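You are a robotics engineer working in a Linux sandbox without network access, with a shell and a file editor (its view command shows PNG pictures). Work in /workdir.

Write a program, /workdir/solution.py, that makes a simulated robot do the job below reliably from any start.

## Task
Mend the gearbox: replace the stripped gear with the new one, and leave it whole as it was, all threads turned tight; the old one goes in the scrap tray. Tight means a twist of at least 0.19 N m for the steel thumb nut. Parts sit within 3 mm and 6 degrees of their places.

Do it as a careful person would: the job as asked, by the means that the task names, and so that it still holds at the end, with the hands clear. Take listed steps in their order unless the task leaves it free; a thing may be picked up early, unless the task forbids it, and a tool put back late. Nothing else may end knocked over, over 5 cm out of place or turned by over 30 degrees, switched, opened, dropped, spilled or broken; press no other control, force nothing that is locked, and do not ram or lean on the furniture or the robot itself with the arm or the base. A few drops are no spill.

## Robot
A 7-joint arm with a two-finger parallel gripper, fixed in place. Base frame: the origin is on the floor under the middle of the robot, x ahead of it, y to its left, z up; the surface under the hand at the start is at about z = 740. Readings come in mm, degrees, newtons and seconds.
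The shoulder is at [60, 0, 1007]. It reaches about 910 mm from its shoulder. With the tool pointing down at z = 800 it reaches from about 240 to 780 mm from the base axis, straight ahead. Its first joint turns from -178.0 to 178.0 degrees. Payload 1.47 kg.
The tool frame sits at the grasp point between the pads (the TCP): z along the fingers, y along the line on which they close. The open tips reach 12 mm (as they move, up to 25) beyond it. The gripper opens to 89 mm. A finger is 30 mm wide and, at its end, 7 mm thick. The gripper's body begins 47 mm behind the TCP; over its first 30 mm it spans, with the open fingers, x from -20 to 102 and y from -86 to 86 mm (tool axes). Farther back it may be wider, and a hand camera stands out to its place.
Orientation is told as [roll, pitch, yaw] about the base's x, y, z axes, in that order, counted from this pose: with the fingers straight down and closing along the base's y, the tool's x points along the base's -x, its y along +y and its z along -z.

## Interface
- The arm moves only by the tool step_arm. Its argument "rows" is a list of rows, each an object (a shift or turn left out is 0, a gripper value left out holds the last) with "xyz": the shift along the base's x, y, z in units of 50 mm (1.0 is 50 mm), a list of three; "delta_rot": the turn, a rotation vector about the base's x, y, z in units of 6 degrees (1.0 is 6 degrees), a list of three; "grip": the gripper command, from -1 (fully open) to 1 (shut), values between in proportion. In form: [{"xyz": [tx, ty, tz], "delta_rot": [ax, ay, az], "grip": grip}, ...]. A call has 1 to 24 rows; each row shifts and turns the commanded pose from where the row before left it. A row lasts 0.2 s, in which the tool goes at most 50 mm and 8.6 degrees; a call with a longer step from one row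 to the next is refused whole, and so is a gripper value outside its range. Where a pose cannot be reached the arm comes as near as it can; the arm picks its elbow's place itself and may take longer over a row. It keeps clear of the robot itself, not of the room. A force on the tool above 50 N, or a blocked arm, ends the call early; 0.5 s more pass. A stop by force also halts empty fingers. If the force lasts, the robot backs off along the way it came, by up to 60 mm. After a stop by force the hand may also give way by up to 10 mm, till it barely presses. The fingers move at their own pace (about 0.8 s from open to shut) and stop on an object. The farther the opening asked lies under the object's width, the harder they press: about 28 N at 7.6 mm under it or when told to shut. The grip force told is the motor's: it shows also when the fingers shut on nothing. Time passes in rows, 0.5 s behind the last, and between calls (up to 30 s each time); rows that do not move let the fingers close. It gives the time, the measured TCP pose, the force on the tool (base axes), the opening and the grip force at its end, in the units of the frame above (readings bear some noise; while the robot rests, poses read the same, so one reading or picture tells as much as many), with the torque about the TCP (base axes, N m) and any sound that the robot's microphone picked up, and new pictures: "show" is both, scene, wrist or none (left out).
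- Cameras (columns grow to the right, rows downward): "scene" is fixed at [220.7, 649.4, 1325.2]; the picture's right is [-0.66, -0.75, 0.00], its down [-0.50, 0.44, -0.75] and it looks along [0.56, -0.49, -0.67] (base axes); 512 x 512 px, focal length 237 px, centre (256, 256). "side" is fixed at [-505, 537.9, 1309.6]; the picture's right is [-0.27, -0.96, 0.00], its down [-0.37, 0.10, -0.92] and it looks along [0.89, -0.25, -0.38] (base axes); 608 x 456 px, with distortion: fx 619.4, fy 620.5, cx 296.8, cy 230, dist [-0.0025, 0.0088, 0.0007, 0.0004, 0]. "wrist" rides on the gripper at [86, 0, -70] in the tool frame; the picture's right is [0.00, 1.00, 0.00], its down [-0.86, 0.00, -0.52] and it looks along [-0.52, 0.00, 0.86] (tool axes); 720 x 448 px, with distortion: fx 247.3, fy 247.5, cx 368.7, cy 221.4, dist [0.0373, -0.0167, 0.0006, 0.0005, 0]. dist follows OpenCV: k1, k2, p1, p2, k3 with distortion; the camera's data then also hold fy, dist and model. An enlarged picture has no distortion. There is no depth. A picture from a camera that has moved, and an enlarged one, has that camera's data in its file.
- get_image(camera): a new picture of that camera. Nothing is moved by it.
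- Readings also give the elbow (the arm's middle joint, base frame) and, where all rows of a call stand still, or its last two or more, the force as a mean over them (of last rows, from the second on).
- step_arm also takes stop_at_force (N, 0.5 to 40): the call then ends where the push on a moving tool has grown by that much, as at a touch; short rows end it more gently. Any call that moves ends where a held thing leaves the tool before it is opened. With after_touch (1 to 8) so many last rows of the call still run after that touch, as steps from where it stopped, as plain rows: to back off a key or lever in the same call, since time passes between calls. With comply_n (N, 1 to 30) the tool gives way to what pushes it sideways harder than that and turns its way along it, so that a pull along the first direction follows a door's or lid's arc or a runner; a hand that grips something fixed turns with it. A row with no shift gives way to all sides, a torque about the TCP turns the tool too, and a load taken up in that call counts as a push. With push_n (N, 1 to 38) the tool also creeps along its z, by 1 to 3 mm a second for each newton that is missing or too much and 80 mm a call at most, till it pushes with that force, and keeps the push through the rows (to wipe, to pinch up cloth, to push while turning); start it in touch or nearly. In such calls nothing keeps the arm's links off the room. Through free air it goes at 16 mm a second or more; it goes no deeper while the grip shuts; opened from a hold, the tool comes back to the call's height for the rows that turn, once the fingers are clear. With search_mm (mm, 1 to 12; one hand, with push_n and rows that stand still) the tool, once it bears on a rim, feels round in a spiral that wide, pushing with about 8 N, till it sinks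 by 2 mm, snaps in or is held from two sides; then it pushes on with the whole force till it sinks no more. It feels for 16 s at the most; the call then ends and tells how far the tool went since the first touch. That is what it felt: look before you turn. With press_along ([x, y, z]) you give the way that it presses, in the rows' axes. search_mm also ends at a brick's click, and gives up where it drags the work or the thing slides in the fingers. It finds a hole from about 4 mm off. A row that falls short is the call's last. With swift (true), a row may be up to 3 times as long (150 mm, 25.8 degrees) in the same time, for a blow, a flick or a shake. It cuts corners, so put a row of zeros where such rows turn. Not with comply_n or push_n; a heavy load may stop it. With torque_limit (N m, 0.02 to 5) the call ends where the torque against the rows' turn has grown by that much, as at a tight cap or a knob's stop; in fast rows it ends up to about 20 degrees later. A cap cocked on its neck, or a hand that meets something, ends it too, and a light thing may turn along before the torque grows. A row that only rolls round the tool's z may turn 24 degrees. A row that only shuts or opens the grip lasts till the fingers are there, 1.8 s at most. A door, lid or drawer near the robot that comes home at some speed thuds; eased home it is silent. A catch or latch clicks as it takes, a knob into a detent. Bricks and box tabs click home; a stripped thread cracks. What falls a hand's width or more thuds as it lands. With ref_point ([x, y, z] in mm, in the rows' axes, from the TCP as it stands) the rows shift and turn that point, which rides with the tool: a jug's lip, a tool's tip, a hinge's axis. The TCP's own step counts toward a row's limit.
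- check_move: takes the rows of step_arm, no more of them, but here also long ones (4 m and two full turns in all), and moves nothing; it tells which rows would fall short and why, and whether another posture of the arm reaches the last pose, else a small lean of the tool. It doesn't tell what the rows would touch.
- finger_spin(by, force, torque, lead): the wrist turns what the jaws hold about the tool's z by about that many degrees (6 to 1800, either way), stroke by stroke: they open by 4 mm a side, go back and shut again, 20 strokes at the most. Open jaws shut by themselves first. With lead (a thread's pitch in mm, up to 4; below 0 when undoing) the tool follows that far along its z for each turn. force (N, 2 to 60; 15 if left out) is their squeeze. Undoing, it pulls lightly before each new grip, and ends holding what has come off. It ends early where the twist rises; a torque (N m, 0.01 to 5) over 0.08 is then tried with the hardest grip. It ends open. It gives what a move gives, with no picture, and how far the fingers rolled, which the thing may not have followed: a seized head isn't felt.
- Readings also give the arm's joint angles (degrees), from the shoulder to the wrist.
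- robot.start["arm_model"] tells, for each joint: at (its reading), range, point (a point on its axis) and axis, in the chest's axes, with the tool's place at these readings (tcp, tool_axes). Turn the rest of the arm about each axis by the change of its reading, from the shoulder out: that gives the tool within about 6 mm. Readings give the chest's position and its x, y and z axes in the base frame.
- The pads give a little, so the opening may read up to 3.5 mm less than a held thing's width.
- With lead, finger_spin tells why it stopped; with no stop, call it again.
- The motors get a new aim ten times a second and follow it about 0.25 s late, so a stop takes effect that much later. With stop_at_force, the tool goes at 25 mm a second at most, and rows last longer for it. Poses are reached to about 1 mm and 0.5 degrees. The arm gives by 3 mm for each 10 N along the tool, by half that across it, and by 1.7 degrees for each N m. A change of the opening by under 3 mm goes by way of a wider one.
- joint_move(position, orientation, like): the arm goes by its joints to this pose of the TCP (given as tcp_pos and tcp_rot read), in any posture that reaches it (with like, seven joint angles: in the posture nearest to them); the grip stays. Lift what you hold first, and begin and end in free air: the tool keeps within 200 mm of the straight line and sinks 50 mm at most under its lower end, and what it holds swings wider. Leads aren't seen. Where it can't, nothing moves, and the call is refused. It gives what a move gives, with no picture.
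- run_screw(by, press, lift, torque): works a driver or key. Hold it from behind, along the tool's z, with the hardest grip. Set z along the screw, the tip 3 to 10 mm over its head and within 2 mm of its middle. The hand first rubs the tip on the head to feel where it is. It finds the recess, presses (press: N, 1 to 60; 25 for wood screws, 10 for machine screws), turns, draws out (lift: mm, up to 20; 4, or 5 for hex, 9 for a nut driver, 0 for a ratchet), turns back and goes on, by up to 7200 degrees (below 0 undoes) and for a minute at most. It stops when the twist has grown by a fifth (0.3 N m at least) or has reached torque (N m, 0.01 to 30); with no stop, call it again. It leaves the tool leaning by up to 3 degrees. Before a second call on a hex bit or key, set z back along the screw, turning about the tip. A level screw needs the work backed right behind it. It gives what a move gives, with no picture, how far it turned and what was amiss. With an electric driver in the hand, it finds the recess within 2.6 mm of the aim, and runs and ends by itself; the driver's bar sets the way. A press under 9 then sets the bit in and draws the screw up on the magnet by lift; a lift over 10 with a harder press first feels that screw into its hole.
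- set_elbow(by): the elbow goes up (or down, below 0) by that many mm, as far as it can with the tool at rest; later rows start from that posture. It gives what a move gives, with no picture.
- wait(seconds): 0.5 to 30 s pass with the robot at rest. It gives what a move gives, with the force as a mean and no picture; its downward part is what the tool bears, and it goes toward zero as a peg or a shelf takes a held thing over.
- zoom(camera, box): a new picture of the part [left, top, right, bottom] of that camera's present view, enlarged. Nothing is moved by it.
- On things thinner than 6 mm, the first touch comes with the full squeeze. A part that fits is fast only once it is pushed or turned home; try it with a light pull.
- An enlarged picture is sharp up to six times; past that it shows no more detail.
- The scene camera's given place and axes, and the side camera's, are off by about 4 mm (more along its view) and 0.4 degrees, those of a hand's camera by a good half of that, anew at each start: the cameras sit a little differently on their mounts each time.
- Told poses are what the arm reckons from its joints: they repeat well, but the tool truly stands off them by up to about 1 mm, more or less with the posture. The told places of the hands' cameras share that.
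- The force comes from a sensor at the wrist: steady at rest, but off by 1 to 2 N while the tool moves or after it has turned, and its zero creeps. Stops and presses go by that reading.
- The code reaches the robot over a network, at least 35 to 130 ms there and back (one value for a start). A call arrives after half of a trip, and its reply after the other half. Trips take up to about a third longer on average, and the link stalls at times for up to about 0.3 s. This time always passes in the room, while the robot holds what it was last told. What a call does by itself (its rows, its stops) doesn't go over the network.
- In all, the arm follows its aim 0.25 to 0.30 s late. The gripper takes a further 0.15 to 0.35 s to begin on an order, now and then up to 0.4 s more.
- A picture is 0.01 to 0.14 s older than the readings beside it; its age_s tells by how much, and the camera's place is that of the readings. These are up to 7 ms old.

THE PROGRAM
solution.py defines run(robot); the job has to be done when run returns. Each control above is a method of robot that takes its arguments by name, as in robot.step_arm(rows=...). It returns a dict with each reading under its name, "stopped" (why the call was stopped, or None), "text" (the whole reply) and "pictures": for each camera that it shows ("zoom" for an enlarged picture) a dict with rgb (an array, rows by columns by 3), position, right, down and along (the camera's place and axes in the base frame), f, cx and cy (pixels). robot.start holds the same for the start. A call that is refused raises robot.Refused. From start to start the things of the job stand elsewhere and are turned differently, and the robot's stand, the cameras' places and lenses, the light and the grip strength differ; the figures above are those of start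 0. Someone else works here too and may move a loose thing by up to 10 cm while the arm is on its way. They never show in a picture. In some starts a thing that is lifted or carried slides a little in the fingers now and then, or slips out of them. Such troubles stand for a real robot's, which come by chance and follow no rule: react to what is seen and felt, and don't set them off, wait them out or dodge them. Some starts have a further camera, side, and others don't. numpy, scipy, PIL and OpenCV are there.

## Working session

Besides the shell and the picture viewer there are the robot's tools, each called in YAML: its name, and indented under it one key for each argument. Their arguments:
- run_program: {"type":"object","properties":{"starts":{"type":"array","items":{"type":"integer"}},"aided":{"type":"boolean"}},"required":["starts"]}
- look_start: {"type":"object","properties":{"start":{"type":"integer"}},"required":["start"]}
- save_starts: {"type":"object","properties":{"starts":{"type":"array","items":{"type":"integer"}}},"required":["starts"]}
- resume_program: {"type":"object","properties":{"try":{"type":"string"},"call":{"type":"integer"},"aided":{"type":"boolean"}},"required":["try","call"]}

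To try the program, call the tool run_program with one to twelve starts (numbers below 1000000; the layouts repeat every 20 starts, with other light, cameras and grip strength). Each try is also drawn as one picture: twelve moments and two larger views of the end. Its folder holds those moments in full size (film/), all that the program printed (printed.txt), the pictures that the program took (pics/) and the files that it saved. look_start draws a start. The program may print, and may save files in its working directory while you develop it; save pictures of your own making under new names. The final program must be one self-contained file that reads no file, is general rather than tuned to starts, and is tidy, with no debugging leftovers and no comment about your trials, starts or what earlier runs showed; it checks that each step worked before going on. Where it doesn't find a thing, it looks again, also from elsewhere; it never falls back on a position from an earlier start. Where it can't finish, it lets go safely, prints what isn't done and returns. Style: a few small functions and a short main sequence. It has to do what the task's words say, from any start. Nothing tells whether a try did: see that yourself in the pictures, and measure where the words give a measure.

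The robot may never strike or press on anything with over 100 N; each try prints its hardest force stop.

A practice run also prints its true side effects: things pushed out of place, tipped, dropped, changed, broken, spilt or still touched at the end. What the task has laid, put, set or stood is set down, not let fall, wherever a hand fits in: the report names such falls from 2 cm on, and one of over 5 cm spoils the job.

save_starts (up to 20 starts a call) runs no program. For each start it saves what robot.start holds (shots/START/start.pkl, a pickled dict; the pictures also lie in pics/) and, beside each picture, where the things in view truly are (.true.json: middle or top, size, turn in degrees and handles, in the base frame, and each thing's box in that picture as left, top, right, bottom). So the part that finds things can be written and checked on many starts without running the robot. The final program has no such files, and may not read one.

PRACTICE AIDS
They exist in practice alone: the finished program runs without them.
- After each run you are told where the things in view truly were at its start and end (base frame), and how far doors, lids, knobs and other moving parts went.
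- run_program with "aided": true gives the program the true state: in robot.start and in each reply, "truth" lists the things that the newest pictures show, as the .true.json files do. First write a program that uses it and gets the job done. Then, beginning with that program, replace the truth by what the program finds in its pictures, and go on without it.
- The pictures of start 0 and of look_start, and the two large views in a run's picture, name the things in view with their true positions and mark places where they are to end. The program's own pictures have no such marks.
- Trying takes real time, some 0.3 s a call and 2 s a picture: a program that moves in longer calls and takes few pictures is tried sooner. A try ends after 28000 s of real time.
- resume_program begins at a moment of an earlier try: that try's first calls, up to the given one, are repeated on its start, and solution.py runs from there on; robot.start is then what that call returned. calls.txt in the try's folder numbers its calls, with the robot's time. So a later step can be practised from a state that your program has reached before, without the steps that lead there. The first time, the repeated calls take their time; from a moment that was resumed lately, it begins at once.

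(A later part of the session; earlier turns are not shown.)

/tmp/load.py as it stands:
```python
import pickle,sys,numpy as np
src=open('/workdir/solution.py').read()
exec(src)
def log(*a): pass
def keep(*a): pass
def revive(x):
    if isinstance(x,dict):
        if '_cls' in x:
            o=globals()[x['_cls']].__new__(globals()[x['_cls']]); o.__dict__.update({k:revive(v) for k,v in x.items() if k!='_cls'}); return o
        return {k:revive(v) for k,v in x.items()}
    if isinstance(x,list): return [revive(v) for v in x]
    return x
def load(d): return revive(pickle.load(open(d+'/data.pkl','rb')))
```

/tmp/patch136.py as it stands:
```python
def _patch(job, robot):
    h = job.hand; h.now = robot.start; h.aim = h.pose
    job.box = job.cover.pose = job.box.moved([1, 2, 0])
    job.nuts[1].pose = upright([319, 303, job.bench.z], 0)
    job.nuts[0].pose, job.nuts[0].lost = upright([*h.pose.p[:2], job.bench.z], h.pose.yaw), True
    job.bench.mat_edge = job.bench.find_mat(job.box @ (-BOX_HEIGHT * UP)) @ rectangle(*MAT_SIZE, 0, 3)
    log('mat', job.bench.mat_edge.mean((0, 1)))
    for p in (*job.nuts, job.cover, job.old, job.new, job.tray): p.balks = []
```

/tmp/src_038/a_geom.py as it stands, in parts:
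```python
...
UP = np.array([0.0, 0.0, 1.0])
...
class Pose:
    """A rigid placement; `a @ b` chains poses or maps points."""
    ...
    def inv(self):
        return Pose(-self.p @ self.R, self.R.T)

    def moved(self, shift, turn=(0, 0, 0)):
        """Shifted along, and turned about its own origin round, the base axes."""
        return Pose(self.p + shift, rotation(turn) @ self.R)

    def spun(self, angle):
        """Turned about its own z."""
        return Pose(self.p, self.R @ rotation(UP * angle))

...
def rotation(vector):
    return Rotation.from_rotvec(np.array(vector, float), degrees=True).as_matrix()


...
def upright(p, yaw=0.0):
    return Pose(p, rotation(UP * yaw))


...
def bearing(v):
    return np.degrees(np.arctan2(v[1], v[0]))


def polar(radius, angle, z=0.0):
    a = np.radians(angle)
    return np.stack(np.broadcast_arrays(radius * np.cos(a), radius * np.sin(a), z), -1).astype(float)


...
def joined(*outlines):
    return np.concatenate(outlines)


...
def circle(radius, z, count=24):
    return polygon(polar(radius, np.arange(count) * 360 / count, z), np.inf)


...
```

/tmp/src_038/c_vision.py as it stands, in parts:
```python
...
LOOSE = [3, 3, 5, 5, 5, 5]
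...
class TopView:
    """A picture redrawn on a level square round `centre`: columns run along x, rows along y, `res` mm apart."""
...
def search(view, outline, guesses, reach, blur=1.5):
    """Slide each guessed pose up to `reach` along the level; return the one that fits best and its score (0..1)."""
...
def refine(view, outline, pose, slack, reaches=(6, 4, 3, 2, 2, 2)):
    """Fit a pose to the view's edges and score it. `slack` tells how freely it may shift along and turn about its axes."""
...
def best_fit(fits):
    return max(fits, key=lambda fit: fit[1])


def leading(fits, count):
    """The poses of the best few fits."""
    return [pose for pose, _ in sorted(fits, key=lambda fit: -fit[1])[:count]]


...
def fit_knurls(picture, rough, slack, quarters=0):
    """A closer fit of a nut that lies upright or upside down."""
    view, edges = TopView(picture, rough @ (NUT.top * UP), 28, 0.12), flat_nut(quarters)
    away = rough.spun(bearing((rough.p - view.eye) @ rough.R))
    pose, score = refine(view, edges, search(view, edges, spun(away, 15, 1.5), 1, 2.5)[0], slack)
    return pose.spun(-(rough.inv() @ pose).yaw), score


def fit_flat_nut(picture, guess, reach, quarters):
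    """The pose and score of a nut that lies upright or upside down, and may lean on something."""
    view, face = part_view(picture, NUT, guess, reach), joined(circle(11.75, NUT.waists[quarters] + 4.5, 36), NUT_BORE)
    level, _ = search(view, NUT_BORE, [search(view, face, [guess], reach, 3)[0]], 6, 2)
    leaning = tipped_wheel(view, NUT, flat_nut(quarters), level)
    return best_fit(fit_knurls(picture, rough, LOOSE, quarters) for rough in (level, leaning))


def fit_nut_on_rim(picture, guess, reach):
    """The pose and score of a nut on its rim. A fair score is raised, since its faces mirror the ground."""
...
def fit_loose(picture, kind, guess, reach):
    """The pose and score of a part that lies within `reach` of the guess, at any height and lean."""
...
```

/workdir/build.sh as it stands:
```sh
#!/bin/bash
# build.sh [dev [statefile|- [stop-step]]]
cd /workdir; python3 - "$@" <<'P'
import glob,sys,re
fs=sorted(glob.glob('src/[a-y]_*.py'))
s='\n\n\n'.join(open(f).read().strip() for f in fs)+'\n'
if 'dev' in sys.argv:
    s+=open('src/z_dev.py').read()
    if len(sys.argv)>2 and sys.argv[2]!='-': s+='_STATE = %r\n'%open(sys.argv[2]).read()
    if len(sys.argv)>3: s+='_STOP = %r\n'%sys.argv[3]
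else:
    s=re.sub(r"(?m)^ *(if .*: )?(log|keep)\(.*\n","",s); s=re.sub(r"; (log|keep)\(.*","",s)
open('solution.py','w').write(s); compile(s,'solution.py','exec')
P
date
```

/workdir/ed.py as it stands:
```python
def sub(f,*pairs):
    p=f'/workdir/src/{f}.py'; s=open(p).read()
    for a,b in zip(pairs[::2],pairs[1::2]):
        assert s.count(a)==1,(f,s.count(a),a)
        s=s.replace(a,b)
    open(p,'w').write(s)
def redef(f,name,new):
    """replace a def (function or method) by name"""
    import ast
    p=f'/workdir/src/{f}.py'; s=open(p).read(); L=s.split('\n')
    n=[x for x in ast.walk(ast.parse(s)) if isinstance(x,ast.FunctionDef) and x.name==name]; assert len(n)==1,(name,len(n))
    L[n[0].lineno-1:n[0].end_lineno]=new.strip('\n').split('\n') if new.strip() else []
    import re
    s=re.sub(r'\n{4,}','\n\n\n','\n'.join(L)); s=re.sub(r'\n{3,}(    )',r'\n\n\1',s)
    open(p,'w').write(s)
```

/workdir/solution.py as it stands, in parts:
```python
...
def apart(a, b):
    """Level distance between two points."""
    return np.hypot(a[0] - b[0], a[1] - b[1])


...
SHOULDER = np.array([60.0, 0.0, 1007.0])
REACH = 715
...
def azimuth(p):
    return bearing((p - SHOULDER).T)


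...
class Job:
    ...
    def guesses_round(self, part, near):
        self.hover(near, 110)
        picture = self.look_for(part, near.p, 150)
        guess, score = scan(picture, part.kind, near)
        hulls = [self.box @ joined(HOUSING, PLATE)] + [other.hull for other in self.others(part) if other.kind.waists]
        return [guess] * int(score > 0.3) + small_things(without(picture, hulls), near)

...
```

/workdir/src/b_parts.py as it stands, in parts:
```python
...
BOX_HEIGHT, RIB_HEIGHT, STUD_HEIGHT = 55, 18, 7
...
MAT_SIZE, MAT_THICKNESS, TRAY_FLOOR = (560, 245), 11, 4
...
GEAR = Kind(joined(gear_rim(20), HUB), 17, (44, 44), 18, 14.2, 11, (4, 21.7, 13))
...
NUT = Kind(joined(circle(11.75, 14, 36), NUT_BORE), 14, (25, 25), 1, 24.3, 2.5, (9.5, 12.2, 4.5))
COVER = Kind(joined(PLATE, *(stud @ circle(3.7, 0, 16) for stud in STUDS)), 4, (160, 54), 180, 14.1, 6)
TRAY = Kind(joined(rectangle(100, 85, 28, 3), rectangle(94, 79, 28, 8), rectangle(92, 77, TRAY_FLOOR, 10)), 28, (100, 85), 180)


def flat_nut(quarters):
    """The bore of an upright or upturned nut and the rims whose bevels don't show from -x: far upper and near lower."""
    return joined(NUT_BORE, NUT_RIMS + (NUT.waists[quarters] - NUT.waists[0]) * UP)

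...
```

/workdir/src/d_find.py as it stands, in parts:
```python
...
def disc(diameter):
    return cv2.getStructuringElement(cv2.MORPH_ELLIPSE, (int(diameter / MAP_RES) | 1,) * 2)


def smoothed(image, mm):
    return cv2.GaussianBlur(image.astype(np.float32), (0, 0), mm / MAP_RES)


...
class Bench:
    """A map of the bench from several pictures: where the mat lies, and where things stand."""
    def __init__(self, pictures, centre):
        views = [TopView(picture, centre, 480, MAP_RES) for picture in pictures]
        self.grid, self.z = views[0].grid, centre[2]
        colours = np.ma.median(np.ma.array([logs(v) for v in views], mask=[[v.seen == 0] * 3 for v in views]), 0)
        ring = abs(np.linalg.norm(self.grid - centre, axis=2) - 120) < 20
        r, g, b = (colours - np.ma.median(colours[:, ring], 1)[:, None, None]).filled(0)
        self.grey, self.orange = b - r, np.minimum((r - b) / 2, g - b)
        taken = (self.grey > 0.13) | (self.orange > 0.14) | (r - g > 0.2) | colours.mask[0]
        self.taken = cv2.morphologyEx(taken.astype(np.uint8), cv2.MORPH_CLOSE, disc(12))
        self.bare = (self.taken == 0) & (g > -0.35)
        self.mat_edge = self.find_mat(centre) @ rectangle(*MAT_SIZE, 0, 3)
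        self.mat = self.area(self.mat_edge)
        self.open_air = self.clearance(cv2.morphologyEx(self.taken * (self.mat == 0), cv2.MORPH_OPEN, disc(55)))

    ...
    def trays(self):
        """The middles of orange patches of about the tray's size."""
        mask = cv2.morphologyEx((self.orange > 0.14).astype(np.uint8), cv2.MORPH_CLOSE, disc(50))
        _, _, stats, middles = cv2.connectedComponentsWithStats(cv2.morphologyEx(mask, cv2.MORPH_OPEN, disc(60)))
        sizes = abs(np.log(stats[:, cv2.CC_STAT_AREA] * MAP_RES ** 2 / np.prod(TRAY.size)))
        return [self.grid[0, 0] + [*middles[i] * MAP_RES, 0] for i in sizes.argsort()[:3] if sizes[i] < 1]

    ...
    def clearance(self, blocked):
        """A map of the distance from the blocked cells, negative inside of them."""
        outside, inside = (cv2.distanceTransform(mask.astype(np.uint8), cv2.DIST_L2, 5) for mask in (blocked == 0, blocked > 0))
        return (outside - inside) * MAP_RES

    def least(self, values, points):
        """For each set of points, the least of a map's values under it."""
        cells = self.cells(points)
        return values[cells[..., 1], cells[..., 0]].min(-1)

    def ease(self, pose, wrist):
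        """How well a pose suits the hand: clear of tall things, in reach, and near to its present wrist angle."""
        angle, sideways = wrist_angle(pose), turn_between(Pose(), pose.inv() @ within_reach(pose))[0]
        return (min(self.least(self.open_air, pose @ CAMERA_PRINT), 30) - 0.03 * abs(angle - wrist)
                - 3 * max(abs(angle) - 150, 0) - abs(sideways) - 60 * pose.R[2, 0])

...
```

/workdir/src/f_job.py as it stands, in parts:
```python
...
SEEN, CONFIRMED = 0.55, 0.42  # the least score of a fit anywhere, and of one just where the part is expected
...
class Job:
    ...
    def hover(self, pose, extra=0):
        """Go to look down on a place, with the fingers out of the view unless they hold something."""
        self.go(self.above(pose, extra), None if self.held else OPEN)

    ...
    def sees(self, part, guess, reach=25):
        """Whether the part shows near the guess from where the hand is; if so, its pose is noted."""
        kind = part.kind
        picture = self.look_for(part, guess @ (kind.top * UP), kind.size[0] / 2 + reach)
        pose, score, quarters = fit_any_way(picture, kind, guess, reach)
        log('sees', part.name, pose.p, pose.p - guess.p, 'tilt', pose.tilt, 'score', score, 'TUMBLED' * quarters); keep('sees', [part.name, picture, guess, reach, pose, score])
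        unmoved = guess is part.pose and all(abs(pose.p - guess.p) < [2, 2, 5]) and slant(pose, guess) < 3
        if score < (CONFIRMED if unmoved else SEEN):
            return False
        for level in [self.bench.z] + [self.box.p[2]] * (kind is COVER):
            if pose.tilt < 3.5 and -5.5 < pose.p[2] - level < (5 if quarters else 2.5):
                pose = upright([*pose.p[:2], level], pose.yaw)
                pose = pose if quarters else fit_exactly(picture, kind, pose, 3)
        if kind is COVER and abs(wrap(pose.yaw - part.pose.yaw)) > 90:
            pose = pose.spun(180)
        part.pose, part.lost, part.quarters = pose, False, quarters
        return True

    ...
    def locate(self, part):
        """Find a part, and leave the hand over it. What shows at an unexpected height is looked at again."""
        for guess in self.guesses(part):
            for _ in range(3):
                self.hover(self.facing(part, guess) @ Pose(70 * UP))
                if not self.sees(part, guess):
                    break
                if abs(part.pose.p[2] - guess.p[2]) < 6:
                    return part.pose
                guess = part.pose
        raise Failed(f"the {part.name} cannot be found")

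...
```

View /tmp/map.png

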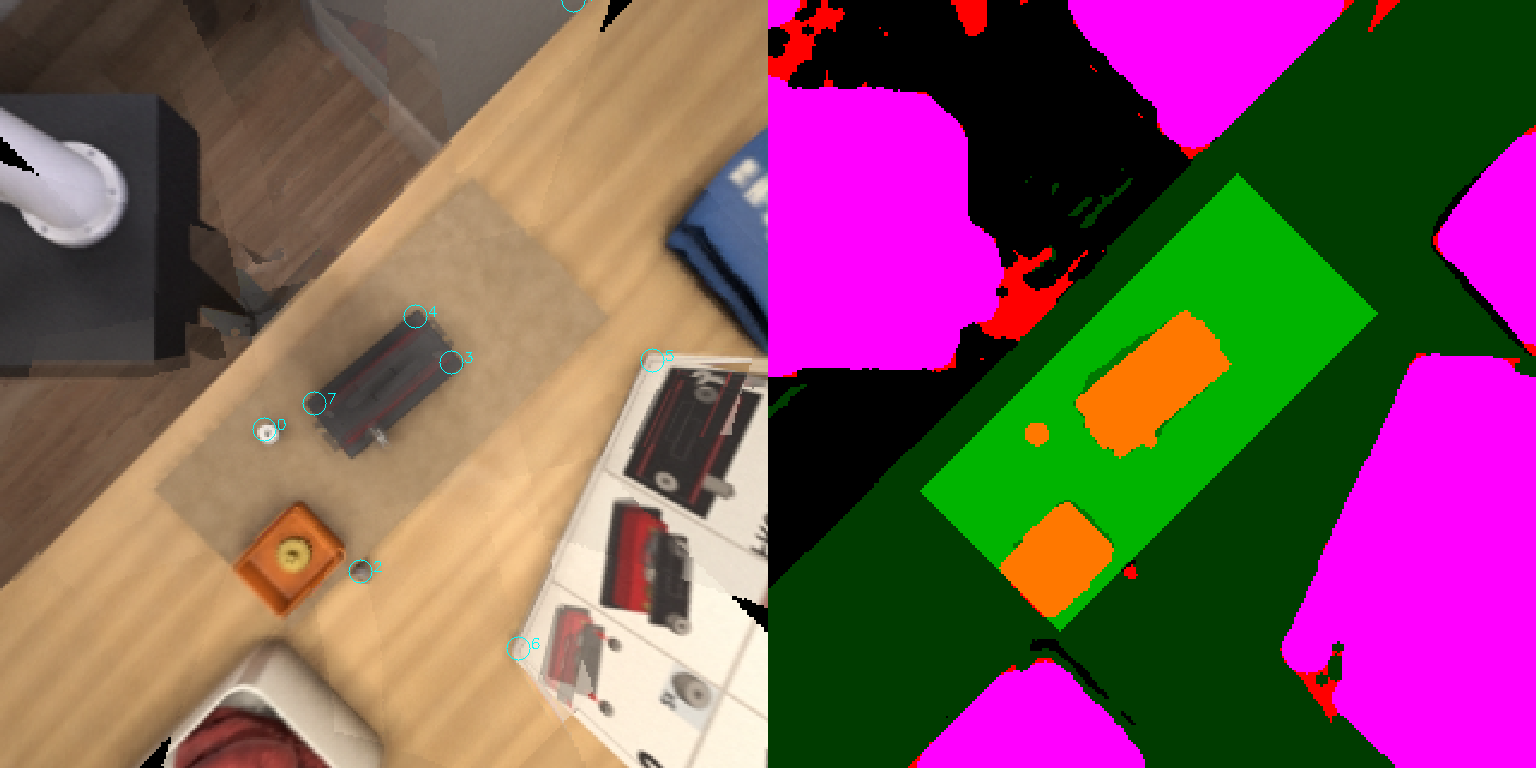

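```bash
cd /workdir && python3 - <<'P'
exec(open('/tmp/load.py').read())
D=load('/workdir/runs/042_start136')
ims=[]
for i in (8,9,12):
    n,p,g,r,pose,s=D['sees'][i]; print(i,pose.p,s)
    ims.append(cv2.resize(p['rgb'],(560,350)))
cv2.imwrite('/tmp/s.png',np.hstack(ims)[...,::-1])
P
sed -n '/^def refine/,$p' src/c_vision.py
```

```text
8 [425.16 479.31 739.53] 0.5509982950547162
9 [430.6  478.99 744.96] 0.2983420315910788
12 [808.84 219.64 750.43] 0.7147252197265624
def refine(view, outline, pose, slack, reaches=(6, 4, 3, 2, 2, 2)):
    """Fit a pose to the view's edges and score it. `slack` tells how freely it may shift along and turn about its axes."""
    field, slack, x = view.gradients(1.0), np.array(slack, float), np.zeros(6)

    def placed(x):
        return pose @ Pose(x[:3] * slack[:3], rotation(x[3:] * slack[3:]))

    for reach in reaches:
        normal, target, trust = nearest_edges(view, field, placed(x) @ outline, reach)
        miss, *varied = [((view.trace(placed(y) @ outline)[0] - target) * normal).sum(1) for y in (x, *(x + np.eye(6) / 100))]
        slope, step = 100 * (varied - miss), np.zeros(6)
        for _ in range(5):
            weight = trust / (1 + ((miss + step @ slope) * 3 / reach) ** 2) ** 2
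            step = np.linalg.solve(slope * weight @ slope.T + np.eye(6), -slope * weight @ miss - x)
        x += step
    return placed(x), agreement(view, view.directions(1.0), placed(x) @ outline)


def best_fit(fits):
    return max(fits, key=lambda fit: fit[1])


def leading(fits, count):
    """The poses of the best few fits."""
    return [pose for pose, _ in sorted(fits, key=lambda fit: -fit[1])[:count]]


def spun(pose, period, step=2.5):
    """The pose in all its turns about its own axis."""
    return [pose.spun(wrap(angle, period)) for angle in np.arange(0, period, step)]


def leaned(pose, most, step):
    """The pose tipped every way by up to `most`."""
    return [pose] + [pose.moved(0, polar(lean, way)) for lean in np.arange(step, most + 1, step)
                     for way in np.arange(0, 360, 60 * step / lean)]


def part_view(picture, kind, pose, reach):
    return TopView(picture, pose @ (kind.top * UP), reach + 0.75 * kind.size[0], max(0.2, kind.size[0] / 300))


def tipped_wheel(view, kind, edges, rough):
    """A rough pose for a gear or a nut that may lie aslant: all leans are tried about the bore, where `rough` has it."""
    bore, field = rough @ (kind.top * UP), view.directions(2.5)
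    sight = (bore - view.eye) / (view.eye - bore)[2]
    ways = [way for depth in range(-8, 13, 4) for way in leaned(upright(bore + depth * sight, bearing(sight)), 56, 7)]
    guesses = [pose @ Pose(-kind.top * UP) for way in ways for pose in spun(way, kind.period, 3)]
    return max(guesses, key=lambda pose: agreement(view, field, pose @ edges))


def tipped_plate(picture, kind, guess, reach):
    """A rough pose for the cover or the tray that may lie aslant, found in ever finer steps."""
    pose = upright(guess.p)
    for res, turns, lean, rise in ((2, 180, 45, 16), (1, 10, 14, 12), (0.5, 5, 5, 4)):
        view = TopView(picture, pose @ (kind.top * UP), reach + 0.75 * kind.size[0], res)
        guesses = [way.moved(z * UP) for turned in spun(pose, turns, 2 * res) for way in leaned(turned, lean, 4.5 * res)
                   for z in np.arange(-rise, rise + 1, 4 * res)]
        pose, reach = search(view, kind.outline[::2], guesses, reach, 1.2)[0], 7 * res
    return pose


def fit_knurls(picture, rough, slack, quarters=0):
    """A closer fit of a nut that lies upright or upside down."""
    view, edges = TopView(picture, rough @ (NUT.top * UP), 28, 0.12), flat_nut(quarters)
    away = rough.spun(bearing((rough.p - view.eye) @ rough.R))
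    pose, score = refine(view, edges, search(view, edges, spun(away, 15, 1.5), 1, 2.5)[0], slack)
    return pose.spun(-(rough.inv() @ pose).yaw), score


def fit_flat_nut(picture, guess, reach, quarters):
    """The pose and score of a nut that lies upright or upside down, and may lean on something."""
    view, face = part_view(picture, NUT, guess, reach), joined(circle(11.75, NUT.waists[quarters] + 4.5, 36), NUT_BORE)
    level, _ = search(view, NUT_BORE, [search(view, face, [guess], reach, 3)[0]], 6, 2)
    leaning = tipped_wheel(view, NUT, flat_nut(quarters), level)
    return best_fit(fit_knurls(picture, rough, LOOSE, quarters) for rough in (level, leaning))


def fit_nut_on_rim(picture, guess, reach):
    """The pose and score of a nut on its rim. A fair score is raised, since its faces mirror the ground."""
    coarse, fine = (TopView(picture, guess.p + NUT.waists[1] * UP, reach + 25, res) for res in (0.4, 0.2))
    fits = [search(coarse, nut_on_rim(way.inv() @ fine.eye), [way], reach)
            for rise in (0, -MAT_THICKNESS) for way in spun(guess.moved(rise * UP), 360, 6)]
    pose, score = best_fit(refine(fine, nut_on_rim(pose.inv() @ fine.eye), pose, [3, 3, 1, 0, 1, 5]) for pose in leading(fits, 8))
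    return pose, score + 0.12 * (score > 0.52)


def fit_loose(picture, kind, guess, reach):
    """The pose and score of a part that lies within `reach` of the guess, at any height and lean."""
    view = part_view(picture, kind, guess, reach)
    fit = refine(view, kind.outline, search(view, kind.outline, spun(guess, kind.period), reach, 2)[0], LOOSE)
    if kind is NUT:
        return fit_knurls(picture, fit[0], LOOSE) if fit[1] > 0.4 else fit
    if fit[1] > 0.68:
        return fit
    if kind.waists:
        rough = tipped_wheel(view, kind, kind.outline, search(view, GEAR_BORE, [guess], reach, 2)[0])
    else:
        rough = tipped_plate(picture, kind, guess, reach)
    return best_fit([fit, refine(view, kind.outline, rough, LOOSE)])


def fit_any_way(picture, kind, guess, reach):
    """The pose and score of a loose part, and the quarter turns by which it has tumbled over."""
    pose, score = fit_loose(picture, kind, guess, reach)
    fits, guess = [(pose, score, 0)], upright(guess.p)
    if kind is NUT and (score < 0.8 or pose.tilt > 3):
        fits += [(*fit_flat_nut(picture, guess, reach, quarters), quarters) for quarters in (0, 2)]
        fits += [(*fit_nut_on_rim(picture, guess, reach), 1)]
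    if kind is GEAR and score < 0.8:
        fits += [(*fit_loose(picture, UPTURNED_GEAR, guess, reach), 2)]
    return best_fit(fits)


def fit_held(picture, kind, expected):
    """The pose and score of a part between the pads, which leave it free to slide and swing in their plane only."""
    view, top = part_view(picture, kind, expected, 12), Pose(kind.top * UP)
    fits, slack = [], [3, 1, 3, 0, 3, 2]
    for sag in range(0, 12, 2):
        swung = [pose for swing in range(-18, 19, 3) for pose in
                 spun(expected @ top.moved(-sag * UP, [0, swing, 0]) @ top.inv(), GEAR.period if kind is GEAR else 1, 3)]
        fits.append(search(view, kind.outline, swung, 6, 2))
    if kind is NUT:
        return best_fit(fit_knurls(picture, pose, slack) for pose in leading(fits, 3))
    return best_fit(refine(view, kind.outline, pose, slack, (4, 3, 2, 2)) for pose in leading(fits, 3))


def scan(picture, kind, near):
    """The likeliest pose of an upright part within 130 mm of a place: on the mat, beside it, or up on the gearbox."""
    fits = []
    for rise in (-MAT_THICKNESS, 0, 9, 20, 37, BOX_HEIGHT, BOX_HEIGHT + RIB_HEIGHT):
        guess = upright(near.p + rise * UP, near.yaw)
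        view = TopView(picture, guess @ (kind.top * UP), 130 + kind.size[0] / 2, 0.4 + kind.size[0] / 200)
        pose, score = search(view, kind.outline, spun(guess, kind.period, 3), 130)
        fits.append((pose, score + 0.02 * (rise == 0)))
    log('scan', [(f[0].p, round(float(f[1]), 2)) for f in fits]); keep('scan', [picture, near])
    return best_fit(fits)


def fit_exactly(picture, kind, guess, reach):
    """The pose of a part that has the guess's height and lean."""
    view = part_view(picture, kind, guess, reach)
    pose, _ = search(view, kind.outline, spun(guess, min(kind.period, 18), 1.5), reach, 2)
    edges, turn = (NUT_BORE, 0) if kind is NUT else (kind.outline, 3)
    return refine(view, edges, pose, [2, 2, 0, 0, 0, turn], (4, 3, 2, 2))[0]


def fit_box(pictures, outline, near):
    """A rough pose and score of the gearbox, from pictures that were taken high over a place near it."""
    fits = []
    for picture in pictures:
        view = TopView(picture, near, 260, 1.5)
        pose, _ = search(view, outline, spun(Pose(near), 360, 2), 150)
        fits.append(refine(view, outline, pose, [3, 3, 5, 0, 0, 3], (3, 2, 2)))
    return best_fit(fits)


def fit_open_box(picture, guess, reach):
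    """The open gearbox's pose, its score, and the pose in which the middle gear meshes with both of its neighbours."""
    view = TopView(picture, guess.p, 80 + reach, 0.25)
    ways = [pose for way in (guess, guess.spun(180)) for pose in spun(way, 12, 0.75)]
    box, score = refine(view, OPEN_BOX, search(view, OPEN_BOX, ways, reach, 2)[0], [2, 2, 0, 0, 0, 2], (3, 2, 2))
    phases = []
    for teeth, seat in ((24, WHEEL_SEAT), (12, PINION_SEAT)):
        gear, _ = search(view, gear_rim(teeth), spun(box @ seat, 360 / teeth, 1), 1)
        gear, _ = refine(view, gear_rim(teeth), gear, [0.3, 0.3, 0, 0, 0, 3], (3, 2, 2))
        phases.append(GEAR.period / 2 - wrap(gear.yaw - box.yaw) * teeth / 20)
    log('phases', np.array(phases), score, box.p - guess.p, wrap(box.yaw - guess.yaw, 180))
    return box, score, box @ GEAR_SEAT.spun(phases[0] + wrap(phases[1] - phases[0], GEAR.period) / 2)
```

View /tmp/s.png

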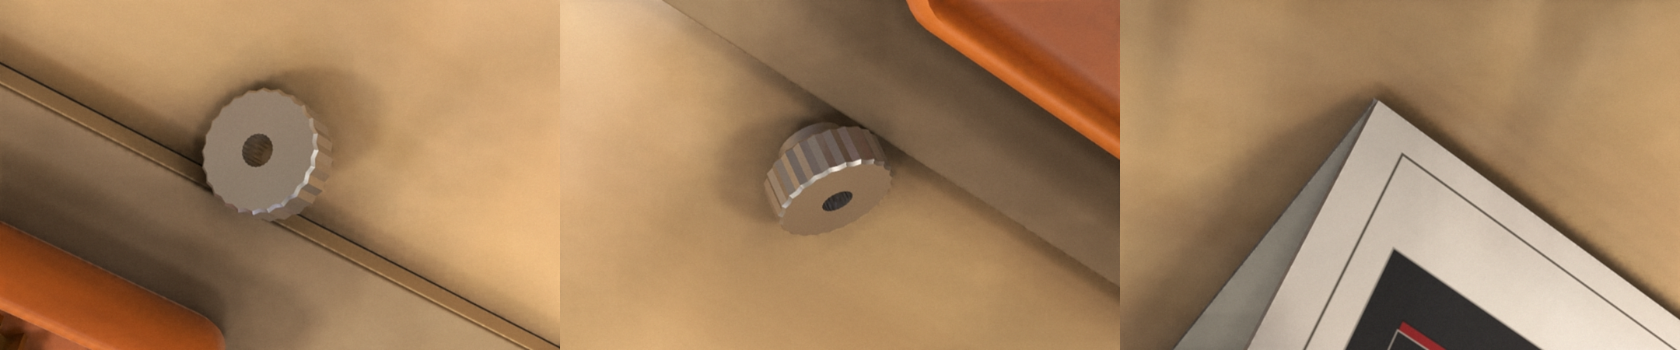

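```bash
cd /workdir && python3 - <<'P'
from ed import *
redef('b_parts','nut_on_rim','''
def fallen_nut(pose, eye):
    """The edges of a nut in some pose that show from a point."""
    eye, drums = pose.inv() @ eye, [(12, 5, 14, 20), (7, 0, 5, 180)]
    sides = [polar(radius, bearing(eye) + side, [z, z + 1]) for radius, bottom, top, spacing in drums
             for side in range(-90, 91, spacing) for z in np.arange(bottom + 1, top - 1, 2.5)]
    edges = joined(sides, NUT.outline, circle(11.75, 5, 36), circle(7, 0), circle(3.25, 0))
    x, y, z = (edges.mean(1) + np.arange(1.5, 40, 1.5)[:, None, None] * eye / np.linalg.norm(eye)).T
    hidden = sum((np.hypot(x, y) < radius - 0.4) & (bottom < z) & (z < top) for radius, bottom, top, _ in drums)
    return pose @ edges[~hidden.any(1)]
''')
sub('b_parts','''28, (100, 85), 180)
''','''28, (100, 85), 180)

# How a fallen nut comes to rest, with its collar toward +x: on its rim alone, or on its rim and its collar.
ON_RIM = Pose(NUT.waists[1] * UP, rotation([0, -90, 0])) @ Pose(-NUT.waists[0] * UP)
ON_RIM_AND_COLLAR = Pose(4.9 * UP, rotation([0, -44, 0]))
''')
redef('c_vision','fit_nut_on_rim','''
def fit_fallen_nut(picture, rest, guess, reach):
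    """The level pose under a nut that rests in a given way, and its score. A fair score is raised: steel mirrors the ground."""
    coarse, fine = (TopView(picture, guess.p + NUT.waists[1] * UP, reach + 25, res) for res in (0.4, 0.2))
    fits = [search(coarse, fallen_nut(rest, way.inv() @ fine.eye), [way], reach)
            for rise in (0, -MAT_THICKNESS) for way in spun(guess.moved(rise * UP), 360, 6)]
    pose, score = best_fit(refine(fine, fallen_nut(rest, pose.inv() @ fine.eye), pose, [3, 3, 1, 0, 1, 5])
                           for pose in leading(fits, 8))
    return pose, score + 0.12 * (score > 0.52)
''')
sub('c_vision',"""        fits += [(*fit_nut_on_rim(picture, guess, reach), 1)]
""","""        fits += [(*fit_fallen_nut(picture, ON_RIM, guess, reach), 1)]
        ground, score = fit_fallen_nut(picture, ON_RIM_AND_COLLAR, guess, reach)
        fits += [(ground @ ON_RIM_AND_COLLAR, score, 0)]
""")
P
./build.sh dev; nproc; cat > /tmp/lean.py <<'P'
import os; os.environ['OMP_NUM_THREADS']='1'; os.environ['OPENBLAS_NUM_THREADS']='1'
exec(open('/tmp/load.py').read())
import glob, multiprocessing as mp
cv2.setNumThreads(1)
def job(d):
    out=[]
    try: D=load(d)
    except Exception as e: return out
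    for i,r in enumerate(D.get('sees',[])):
        try:
            n,p,g,reach,pose,s=r
            if n!='thumb nut' or (s>=0.8 and pose.tilt<3): continue
            g=upright(g.p)
            a,sa=fit_fallen_nut(p,ON_RIM_AND_COLLAR,g,reach)
            b,sb=fit_fallen_nut(p,ON_RIM,g,reach)
            c,sc=best_fit([fit_loose(p,NUT,g,reach)]+[fit_flat_nut(p,g,reach,q) for q in (0,2)])
            k,sk=fit_knurls(p,a@ON_RIM_AND_COLLAR,LOOSE)
            out.append((d[14:],i,sa,sb,sc,c.tilt,sk,k.tilt,(a@ON_RIM_AND_COLLAR@(7*UP)),cv2.resize(p['rgb'],(240,150))))
        except Exception as e: pass
    return out
if __name__=='__main__':
    ds=sorted(glob.glob('/workdir/runs/0[2-4]*_start*'))
    with mp.Pool(os.cpu_count()) as P: R=sum(P.map(job,ds,1),[])
    pickle.dump(R,open('/tmp/lean.pkl','wb')); print(len(R))
    for r in sorted(R,key=lambda r:-r[2])[:32]: print(r[0],r[1],'lean %.2f rim %.2f flat %.2f tilt %.0f knurl %.2f tilt %.0f'%r[2:8],r[8].round(1))
P
time python3 /tmp/lean.py
```

```text
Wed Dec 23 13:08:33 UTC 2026
2
74
042_start136 9 lean 0.78 rim 0.19 flat 0.30 tilt 27 knurl 0.81 tilt 44 [429.3 480.  750.1]
023_start14 6 lean 0.75 rim 0.28 flat 0.70 tilt 26 knurl 0.82 tilt 42 [366.8 390.1 760.5]
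042_start136 8 lean 0.73 rim 0.24 flat 0.55 tilt 21 knurl 0.86 tilt 43 [429.9 480.7 750.1]
023_start14 4 lean 0.71 rim 0.31 flat 0.75 tilt 28 knurl 0.84 tilt 38 [367.1 388.7 760.3]
024_start48 19 lean 0.71 rim 0.17 flat 0.81 tilt 40 knurl 0.82 tilt 40 [284.2 474.2 764.8]
024_start48 18 lean 0.70 rim 0.21 flat 0.81 tilt 40 knurl 0.81 tilt 40 [284.2 474.3 765.3]
024_start48 20 lean 0.69 rim 0.19 flat 0.82 tilt 40 knurl 0.82 tilt 40 [284.1 474.2 764.8]
026_start48 1 lean 0.69 rim 0.27 flat 0.79 tilt 40 knurl 0.79 tilt 41 [284.9 473.3 761.5]
023_start14 5 lean 0.69 rim 0.25 flat 0.35 tilt 5 knurl 0.72 tilt 41 [366.8 389.4 760.3]
024_start48 17 lean 0.69 rim 0.26 flat 0.76 tilt 41 knurl 0.78 tilt 40 [284.8 473.5 761.7]
025_start48 1 lean 0.69 rim 0.26 flat 0.77 tilt 40 knurl 0.76 tilt 41 [284.9 473.5 761.6]
023_start14 3 lean 0.68 rim 0.22 flat 0.38 tilt 1 knurl 0.83 tilt 38 [366.9 388.5 759.9]
042_start136 20 lean 0.68 rim 0.37 flat 0.62 tilt 42 knurl 0.51 tilt 44 [844.6 391.4 759.6]
028_start55 2 lean 0.51 rim 0.25 flat 0.80 tilt 0 knurl 0.66 tilt 47 [602.4 265.3 759.9]
028_start53 4 lean 0.48 rim 0.23 flat 0.79 tilt 1 knurl 0.50 tilt 42 [536.5 216.3 760.3]
031_start127 17 lean 0.44 rim 0.22 flat 0.79 tilt 1 knurl 0.52 tilt 43 [272.8 284.7 760.4]
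030_start76 15 lean 0.44 rim 0.21 flat 0.80 tilt 1 knurl 0.49 tilt 43 [331.6 317.  760.5]
042_start136 2 lean 0.36 rim 0.40 flat 0.22 tilt 57 knurl 0.16 tilt 43 [443.6 295.9 749.5]
021_start33 18 lean 0.35 rim 0.31 flat 0.77 tilt 1 knurl 0.38 tilt 43 [557.3 187.6 759.2]
031_start128 3 lean 0.34 rim 0.30 flat 0.79 tilt 1 knurl 0.37 tilt 42 [593.  338.5 760.6]
042_start136 15 lean 0.33 rim 0.48 flat 0.34 tilt 45 knurl 0.20 tilt 45 [845.7 238.  749.7]
023_start2 5 lean 0.32 rim 0.23 flat 0.44 tilt 12 knurl 0.22 tilt 46 [550.8 -60.8 769.3]
042_start136 18 lean 0.31 rim 0.21 flat 0.15 tilt 1 knurl 0.60 tilt 46 [876.3 336.7 760.5]
042_start136 16 lean 0.30 rim 0.20 flat 0.18 tilt 4 knurl 0.55 tilt 47 [863.2 366.7 749.4]
042_start136 4 lean 0.30 rim 0.42 flat 0.24 tilt 55 knurl 0.16 tilt 44 [442.8 295.7 749.3]
042_start136 11 lean 0.28 rim 0.12 flat 0.36 tilt 37 knurl 0.34 tilt 42 [515.7 175.4 749.4]
042_start136 28 lean 0.28 rim 0.38 flat 0.14 tilt 2 knurl 0.37 tilt 45 [813.  412.8 756.5]
042_start136 17 lean 0.27 rim 0.33 flat 0.22 tilt 1 knurl 0.19 tilt 44 [868.4 249.1 760.3]
020_start9 0 lean 0.27 rim 0.48 flat 0.22 tilt 2 knurl 0.22 tilt 44 [374.9 -28.7 748.9]
023_start2 4 lean 0.27 rim 0.51 flat 0.19 tilt 1 knurl 0.10 tilt 44 [519.1 192.  749.5]
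042_start136 19 lean 0.27 rim 0.30 flat 0.18 tilt 0 knurl 0.16 tilt 45 [796.5 351.1 760.4]
042_start136 25 lean 0.27 rim 0.37 flat 0.13 tilt 35 knurl 0.33 tilt 43 [813.3 412.9 756.2]
real	5m23.235s
user	7m12.324s
sys	0m19.109s
```

```bash
cd /workdir && python3 - <<'P'
from ed import *
sub('c_vision',"""        fits += [(ground @ ON_RIM_AND_COLLAR, score, 0)]
""","""        if score > 0.6:
            fits += [(*fit_knurls(picture, ground @ ON_RIM_AND_COLLAR, LOOSE), 0)]
""")
sub('d_find',"""        self.grey, self.orange = b - r, np.minimum((r - b) / 2, g - b)
        taken = (self.grey > 0.13) | (self.orange > 0.14) | (r - g > 0.2) | colours.mask[0]
        self.taken = cv2.morphologyEx(taken.astype(np.uint8), cv2.MORPH_CLOSE, disc(12))
""","""        self.grey, orange = b - r, np.minimum((r - b) / 2, g - b) > 0.14
        self.taken = filled((self.grey > 0.13) | orange | (r - g > 0.2) | colours.mask[0], 12)
        self.orange = wide_parts(filled(orange, 50), 60)
""","self.clearance(cv2.morphologyEx(self.taken * (self.mat == 0), cv2.MORPH_OPEN, disc(55)))","self.clearance(wide_parts(self.taken > self.mat | self.orange, 75))",
"""        mask = cv2.morphologyEx((self.orange > 0.14).astype(np.uint8), cv2.MORPH_CLOSE, disc(50))
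        _, _, stats, middles = cv2.connectedComponentsWithStats(cv2.morphologyEx(mask, cv2.MORPH_OPEN, disc(60)))
""","""        _, _, stats, middles = cv2.connectedComponentsWithStats(self.orange)
""","""def smoothed(image, mm):""","""def filled(mask, gap):
    return cv2.morphologyEx(mask.astype(np.uint8), cv2.MORPH_CLOSE, disc(gap))


def wide_parts(mask, width):
    return cv2.morphologyEx(mask.astype(np.uint8), cv2.MORPH_OPEN, disc(width))


def smoothed(image, mm):""","""    def ease(self, pose, wrist):""",'''    def cluttered(self, pose):
        """Whether a pose lies at one of the big things round the mat, which the hand has to leave alone."""
        return self.least(self.open_air, pose.p[None]) < 10

    def ease(self, pose, wrist):''')
sub('d_find',"self.taken > self.mat | self.orange","self.taken > (self.mat | self.orange)")
sub('f_job',"""        if score < (CONFIRMED if unmoved else SEEN):
            return False
        for level""","""        if score < (CONFIRMED if unmoved else SEEN) or self.bench.cluttered(pose):
            return False
        for level""","""            for _ in range(3):
                self.hover(self.facing""","""            for _ in range(0 if self.bench.cluttered(guess) else 3):
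                self.hover(self.facing""")
P
./build.sh dev; cat > /tmp/clut.py <<'P'
import os; os.environ['OMP_NUM_THREADS']='1'; os.environ['OPENBLAS_NUM_THREADS']='1'
exec(open('/tmp/load.py').read())
import glob, re, multiprocessing as mp
cv2.setNumThreads(1)
def job(d):
    try:
        D=load(d); pics=D['over'][-1]; box=D['open'][0][1]
    except Exception as e: return None
    b=Bench(pics,box@(-BOX_HEIGHT*UP))
    worst={}
    for n,p,g,reach,pose,s in D['sees']:
        if s>0.6: worst[n]=min(worst.get(n,999),float(b.least(b.open_air,pose.p[None])))
    hints=sorted(round(float(b.least(b.open_air,h.p[None]))) for k in (NUT,GEAR,COVER) for h in b.hints(k))
    return d[14:],worst,[h for h in hints if 0<h<30],b.mat_edge.mean((0,1))
if __name__=='__main__':
    ds=sorted(glob.glob('/workdir/runs/02[148]_start*')+glob.glob('/workdir/runs/03[016]_start*'))
    with mp.Pool(2) as P: R=[r for r in P.map(job,ds,1) if r]
    print(len(R))
    for r in sorted(R,key=lambda r:min(r[1].values()))[:8]: print(r[0],{k:round(v) for k,v in r[1].items()})
    print(np.bincount(sum((r[2] for r in R),[])))
    for l in (16,13,0,8,11): print(l,[r[3][:2].round().tolist() for r in R if int(r[0].split('start')[1])%20==l])
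P
time python3 /tmp/clut.py
```

```text
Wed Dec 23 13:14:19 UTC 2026
68
031_start86 {'new gear': 67, 'scrap tray': 202, 'thumb nut': 112, 'cover': 150, 'stripped gear': 160}
024_start42 {'new gear': 70, 'scrap tray': 179, 'thumb nut': 160, 'cover': 151, 'stripped gear': 179}
024_start51 {'new gear': 70, 'scrap tray': 188, 'thumb nut': 165, 'cover': 185, 'stripped gear': 188}
024_start46 {'new gear': 72, 'scrap tray': 203, 'thumb nut': 101, 'cover': 149, 'stripped gear': 158}
030_start82 {'new gear': 72, 'scrap tray': 193, 'thumb nut': 185, 'cover': 169, 'stripped gear': 193}
031_start91 {'new gear': 72, 'scrap tray': 188, 'thumb nut': 178, 'cover': 183, 'stripped gear': 187}
028_start62 {'new gear': 73, 'scrap tray': 196, 'thumb nut': 143, 'cover': 182, 'stripped gear': 196}
021_start31 {'new gear': 74, 'scrap tray': 192, 'thumb nut': 156, 'cover': 194, 'stripped gear': 192}
[ 0  0  0 86  1  0  7  3  0  2  1  0  1  2  0  0  0  1  2  2  0  0  2  3  0  3  1  0  2  2]
16 [[455.0, 267.0], [455.0, 267.0], [456.0, 267.0], [455.0, 264.0]]
13 [[473.0, 335.0], [473.0, 336.0], [475.0, 336.0], [473.0, 338.0]]
0 [[528.0, 289.0], [529.0, 285.0], [524.0, 286.0], [527.0, 285.0]]
8 [[397.0, 424.0], [395.0, 424.0], [397.0, 425.0], [395.0, 428.0], [395.0, 424.0]]
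11 [[465.0, 279.0], [468.0, 279.0], [468.0, 279.0]]
real	0m45.121s
user	1m23.620s
sys	0m3.821s
```

```bash
cd /workdir && python3 - <<'P'
from ed import *
sub('f_job',"""            for _ in range(0 if self.bench.cluttered(guess) else 3):
""","""            if self.bench.cluttered(guess):
                continue
            for _ in range(3):
""","""        self.hover(near, 110)
""","""        self.hover(near.moved(polar(min(REACH - apart(near.p, SHOULDER), 0), azimuth(near.p))), 110)
""")
sub('d_find',"pose.p[None]) < 10","pose.p[None]) < 15")
P
./build.sh dev runs/040_start136/state_167.txt "tighten the first nut"; cat /tmp/patch136.py >> solution.py
```

```text
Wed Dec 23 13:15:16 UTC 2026
```

resume_program:
  try: "039_start136"
  call: 208

```text
start 136: the program ran to its end; ended at 607 s after 68 calls; force stops 0; side effects: none; picture: runs/043_start136/film.png
truly, at the start (base frame, mm): gearbox housing middle [462.0, 248.0, 784.0], turned -40.0 degrees; brass pinion middle [425.0, 271.0, 796.0], turned -40.0 degrees; large gear middle [484.0, 222.0, 796.0], turned -40.0 degrees; new gear middle [462.0, 407.0, 759.0], turned -159.0 degrees; gear cover middle [458.0, 243.0, 815.0], turned -40.0 degrees; steel thumb nut middle [405.0, 287.0, 817.0], turned -40.0 degrees; steel thumb nut middle [511.0, 199.0, 817.0], turned -40.0 degrees; stripped gear middle [450.0, 251.0, 796.0], turned -40.0 degrees; scrap top [347.0, 449.0, 755.0], turned -44.0 degrees; scrap tray middle [347.0, 449.0, 765.0], turned -44.0 degrees; brown work mat middle [455.0, 266.0, 745.0], turned -44.0 degrees
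truly, at the end (base frame, mm): gearbox housing middle [462.0, 247.0, 784.0], turned -41.0 degrees; brass pinion middle [424.0, 271.0, 796.0], turned -41.0 degrees; large gear middle [483.0, 220.0, 796.0], turned -41.0 degrees; new gear middle [449.0, 249.0, 796.0], turned 85.0 degrees; gear cover middle [457.0, 242.0, 815.0], turned -41.0 degrees; steel thumb nut middle [319.0, 303.0, 758.0], turned 92.0 degrees; steel thumb nut middle [510.0, 197.0, 822.0], turned 95.0 degrees; stripped gear middle [348.0, 450.0, 763.0], turned -9.0 degrees; scrap top [347.0, 449.0, 755.0], turned -44.0 degrees; brown work mat middle [455.0, 267.0, 745.0], turned -44.0 degrees; scrap tray middle [347.0, 449.0, 765.0], turned -44.0 degrees; gearbox leaflet middle [793.0, 436.0, 873.0], turned -65.0 degrees
start the first nut: something is in the way of the thumb nut
```

```bash
cd /workdir && d=$(ls -d runs/*_start136 | tail -1); sed -n '/refind/,$p' $d/log.txt | sed 's/  */ /g' | grep -v "^ off\|^ scan" | cut -c1-140 | head -70
```

```text
 refind [-2.79 0.93 2.74] 0.12 0.82
194 t503 301.3 302.4 871.4 | 0.1 0.0 179.9 F 0.3 0.1 -0.1 Mz 0.0 w 60.5 0 q7 49
 sees thumb nut [331.99 301.41 749.86] [22.31 -1.56 -0.74] tilt 0.33 score 0.19 
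196 t512 429.3 477.0 871.3 | 0.1 -0.2 -165.1 F 0.0 0.1 0.0 Mz -0.01 w 60.5 0 q7 43
 sees thumb nut [431.11 475.81 744.68] [ 1.43 -1.16 -5.92] tilt 43.71 score 0.81 
198 t523 419.0 501.8 871.3 | -0.2 0.1 106.6 F 0.1 -0.1 0.4 Mz 0.02 w 35.6 0 q7 133
199 t527 419.6 502.0 787.2 | -6.8 40.4 106.6 F -0.4 -0.4 0.0 Mz 0.04 w 35.6 0 q7 141 stop_a=10
200 t529 421.9 495.5 781.3 | -6.7 40.3 106.7 F 0.4 0.1 -0.6 Mz -0.03 w 35.6 0 q7 142 stop_a=5 TOUCH
 TROUBLE something is in the way of the thumb nut
201 t534 419.4 518.5 870.6 | 0.1 -0.1 149.8 F 0.6 0.0 -0.4 Mz 0.0 w 60.5 0 q7 91
202 t535 418.9 518.2 871.0 | -0.1 -0.2 149.7 F 0.4 0.1 -0.1 Mz 0.01 w 60.5 0 q7 91
 sees thumb nut [431.08 475.5 745.07] [-0.03 -0.31 0.38] tilt 43.91 score 0.83 
204 t547 434.1 488.8 870.9 | -0.1 -0.2 -130.0 F 0.2 0.0 0.0 Mz -0.01 w 35.6 0 q7 9
205 t551 433.8 488.7 789.2 | -0.1 -0.2 -130.1 F -0.2 0.1 0.2 Mz 0.01 w 35.6 0 q7 11 stop_a=10
206 t553 433.9 488.4 767.4 | -0.1 -0.2 -130.1 F 0.0 -0.2 0.1 Mz 0.0 w 35.6 0 q7 11 stop_a=5
207 t554 434.0 488.4 767.4 | -0.1 -0.2 -130.1 F -0.1 -0.2 0.3 Mz 0.01 w 23.2 28 q7 11
208 t556 434.1 488.7 787.8 | -0.1 -0.1 -130.1 F 0.1 0.1 -0.8 Mz 0.0 w 23.2 28 q7 11 stop_a=10
 place [435.68 386.97 750.6 ] 51.97
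209 t558 441.0 394.6 871.1 | -0.1 -0.2 -130.1 F 0.1 0.0 -0.6 Mz -0.01 w 23.2 28 q7 1
210 t561 440.9 394.8 813.4 | -0.1 -0.2 -130.1 F -0.3 -0.1 -0.3 Mz 0.02 w 23.2 28 q7 3 stop_a=10
 grasp thumb nut [ 0.26 -0.02 -6.2 ] slant 6.24 score 0.16
212 t564 441.1 394.6 783.4 | -0.1 -0.2 -130.1 F 0.1 0.0 -0.8 Mz -0.01 w 23.2 28 q7 4 stop_a=4
213 t566 441.2 394.9 778.4 | -0.1 -0.2 -130.1 F 0.1 0.3 0.3 Mz 0.01 w 23.2 28 q7 4 stop_a=4 TOUCH
 lower [0.19 1.17 0.61]
214 t567 441.2 394.9 778.4 | -0.1 -0.2 -130.1 F -0.2 0.2 0.4 Mz 0.0 w 32.8 0 q7 4
215 t568 440.5 394.6 798.5 | -0.1 -0.1 -130.1 F -0.1 0.4 -0.2 Mz 0.01 w 32.8 0 q7 3
216 t570 440.6 394.8 871.7 | 0.0 0.1 -130.1 F 0.0 0.1 0.1 Mz 0.01 w 59.9 0 q7 2
 sees thumb nut [439.36 378.73 750.42] [ 3.48 -9.4 -0.79] tilt 0.48 score 0.9 
218 t573 457.0 245.9 871.3 | -0.2 0.2 -179.6 F -0.2 0.0 0.3 Mz 0.0 w 59.9 0 q7 33
 stud [ 1.59 -3.13 0. ] 0.98
220 t574 439.3 379.0 871.4 | -0.1 0.0 -159.8 F -0.2 0.4 0.4 Mz -0.01 w 59.9 0 q7 29
 sees thumb nut [439.33 378.72 750.48] [-0.05 0.03 -0.12] tilt 0.42 score 0.92 
222 t576 439.3 378.5 871.4 | -0.1 0.0 -159.8 F -0.3 0.1 0.2 Mz 0.0 w 34.7 0 q7 29
223 t580 439.6 377.8 799.5 | -0.1 0.0 -159.9 F 0.2 0.0 0.0 Mz 0.01 w 34.7 0 q7 31 stop_a=10
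224 t582 438.9 378.3 777.4 | -0.1 0.0 -159.8 F 0.1 0.0 0.4 Mz 0.01 w 34.7 0 q7 32 stop_a=5
225 t584 438.9 378.3 777.4 | -0.1 0.0 -159.8 F 0.2 -0.2 0.1 Mz 0.01 w 24.1 28 q7 32
226 t586 438.9 378.5 798.1 | -0.1 0.0 -159.8 F -0.4 0.0 -0.7 Mz -0.02 w 24.1 28 q7 31 stop_a=10
227 t590 511.5 198.2 871.1 | -0.2 0.2 -13.5 F -0.3 -0.8 -1.1 Mz 0.01 w 24.1 27 q7 -139
228 t591 512.0 198.6 861.2 | -0.2 0.2 -13.5 F 0.0 -0.3 0.1 Mz 0.01 w 24.1 28 q7 -139 stop_a=10
 grasp thumb nut [ 0.44 0.17 -0.19] slant 0.42 score 0.88
 -> [ -0.23 0.11 -26.8 ] -0.17
230 t593 511.1 198.3 846.6 | -0.2 0.2 -13.5 F -0.2 -0.1 0.0 Mz 0.02 w 24.1 28 q7 -138
231 t595 511.7 198.6 842.5 | -0.1 0.2 -13.5 F 0.1 0.0 0.5 Mz -0.02 w 24.1 28 q7 -138 stop_a=4 TOUCH
 lower [ 0.17 -0. 0.1 ]
232 t600 510.2 198.9 842.1 | -0.3 0.1 163.4 F -0.3 1.5 2.7 Mz -0.01 w 24.1 28 q7 40
233 t604 511.3 199.1 841.5 | 0.0 -0.1 60.5 F -0.6 2.2 3.3 Mz 0.0 w 23.5 28 q7 140
234 t606 510.5 197.7 841.5 | 0.0 0.1 60.5 F -3.4 -0.7 -0.7 Mz 0.01 w 23.5 28 q7 140 stop_a=7 TOUCH
235 t607 511.5 198.1 841.8 | -0.2 -0.2 60.4 F -0.2 0.0 0.0 Mz -0.01 w 35.6 0 q7 140
 ===== tighten the first nut after call 235
```

```bash
cd /workdir && tail -28 runs/023_start14/solution.py | cut -c1-220; ls src /tmp/*drop* 2>/dev/null
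```

```text
            u = _pk.Unpickler(_io.BytesIO(_zl.decompress(_b64.b64decode(_STATE)))); u.persistent_load = lambda n: spy if n == 'robot' else globals()[n]
            job, name, spy.n = u.load()
            STEPS = STEPS[[s[0] for s in STEPS].index(name):]
            Job.__init__ = lambda self, robot: self.__dict__.update(job.__dict__)
        _run(spy)
    except _Stop: pass
    finally: _pk.dump(_K, open('data.pkl', 'wb'))
_STOP = 'tighten the first nut'

# ---- practice only: let go of carried parts at random
import random as _rnd, os as _os
_R = _rnd.Random(_os.urandom(8)); _D = {'job': None, 'left': 0}
_attempt2 = attempt
def attempt(job, name, step):
    _D.update(job=job, left=int(_R.random() < _PDROP.get(name.split()[-1], 0.5)))
    return _attempt2(job, name, step)
_getattr = _Spy.__getattr__
def _step_arm(s, rows, **k):
    call = _getattr(s, 'step_arm')
    if _D['left'] and _D['job'].held and len(rows) >= 5 and not k and _D['job'].hand.pose.p[2] > 0 and sum(np.linalg.norm(r.get('xyz', [0])) for r in rows) > 0.8:
        _D['left'] = 0; n = _R.randrange(0, len(rows) - 2); rows = [dict(r) for r in rows[:n + 3]]
        rows[n].update(grip_row(_D['job'].hand.opening + 8))
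        call(rows=rows); rep = call(rows=[grip_row(0)]); log('TROUBLE injected drop', _D['job'].held.name, _D['job'].box.inv() @ np.array(rep['tcp_pos']))
        return dict(rep, stopped='the held thing left the tool')
    return call(rows=rows, **k)
_Spy.step_arm = _step_arm
_PDROP = {}
_PDROP = {'nut': 0.3, 'tray': 0.6, 'gear': 0.7, 'cover': 0.35}
src:
a_geom.py
b_parts.py
c_vision.py
d_find.py
e_hand.py
f_job.py
g_steps.py
z_dev.py
```

```bash
cd /workdir && sed -n '/^# ---- practice only/,$p' runs/023_start14/solution.py > /tmp/drop.py; echo "_PDROP = {'nut': 0.9, 'tray': 0.5, 'gear': 0.6, 'cover': 0.3}" >> /tmp/drop.py; ./build.sh dev - "tighten the first nut"; cat /tmp/drop.py >> solution.py; rm -rf /tmp/src_044; cp -r src /tmp/src_044
```

```text
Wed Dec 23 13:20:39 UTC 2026
```

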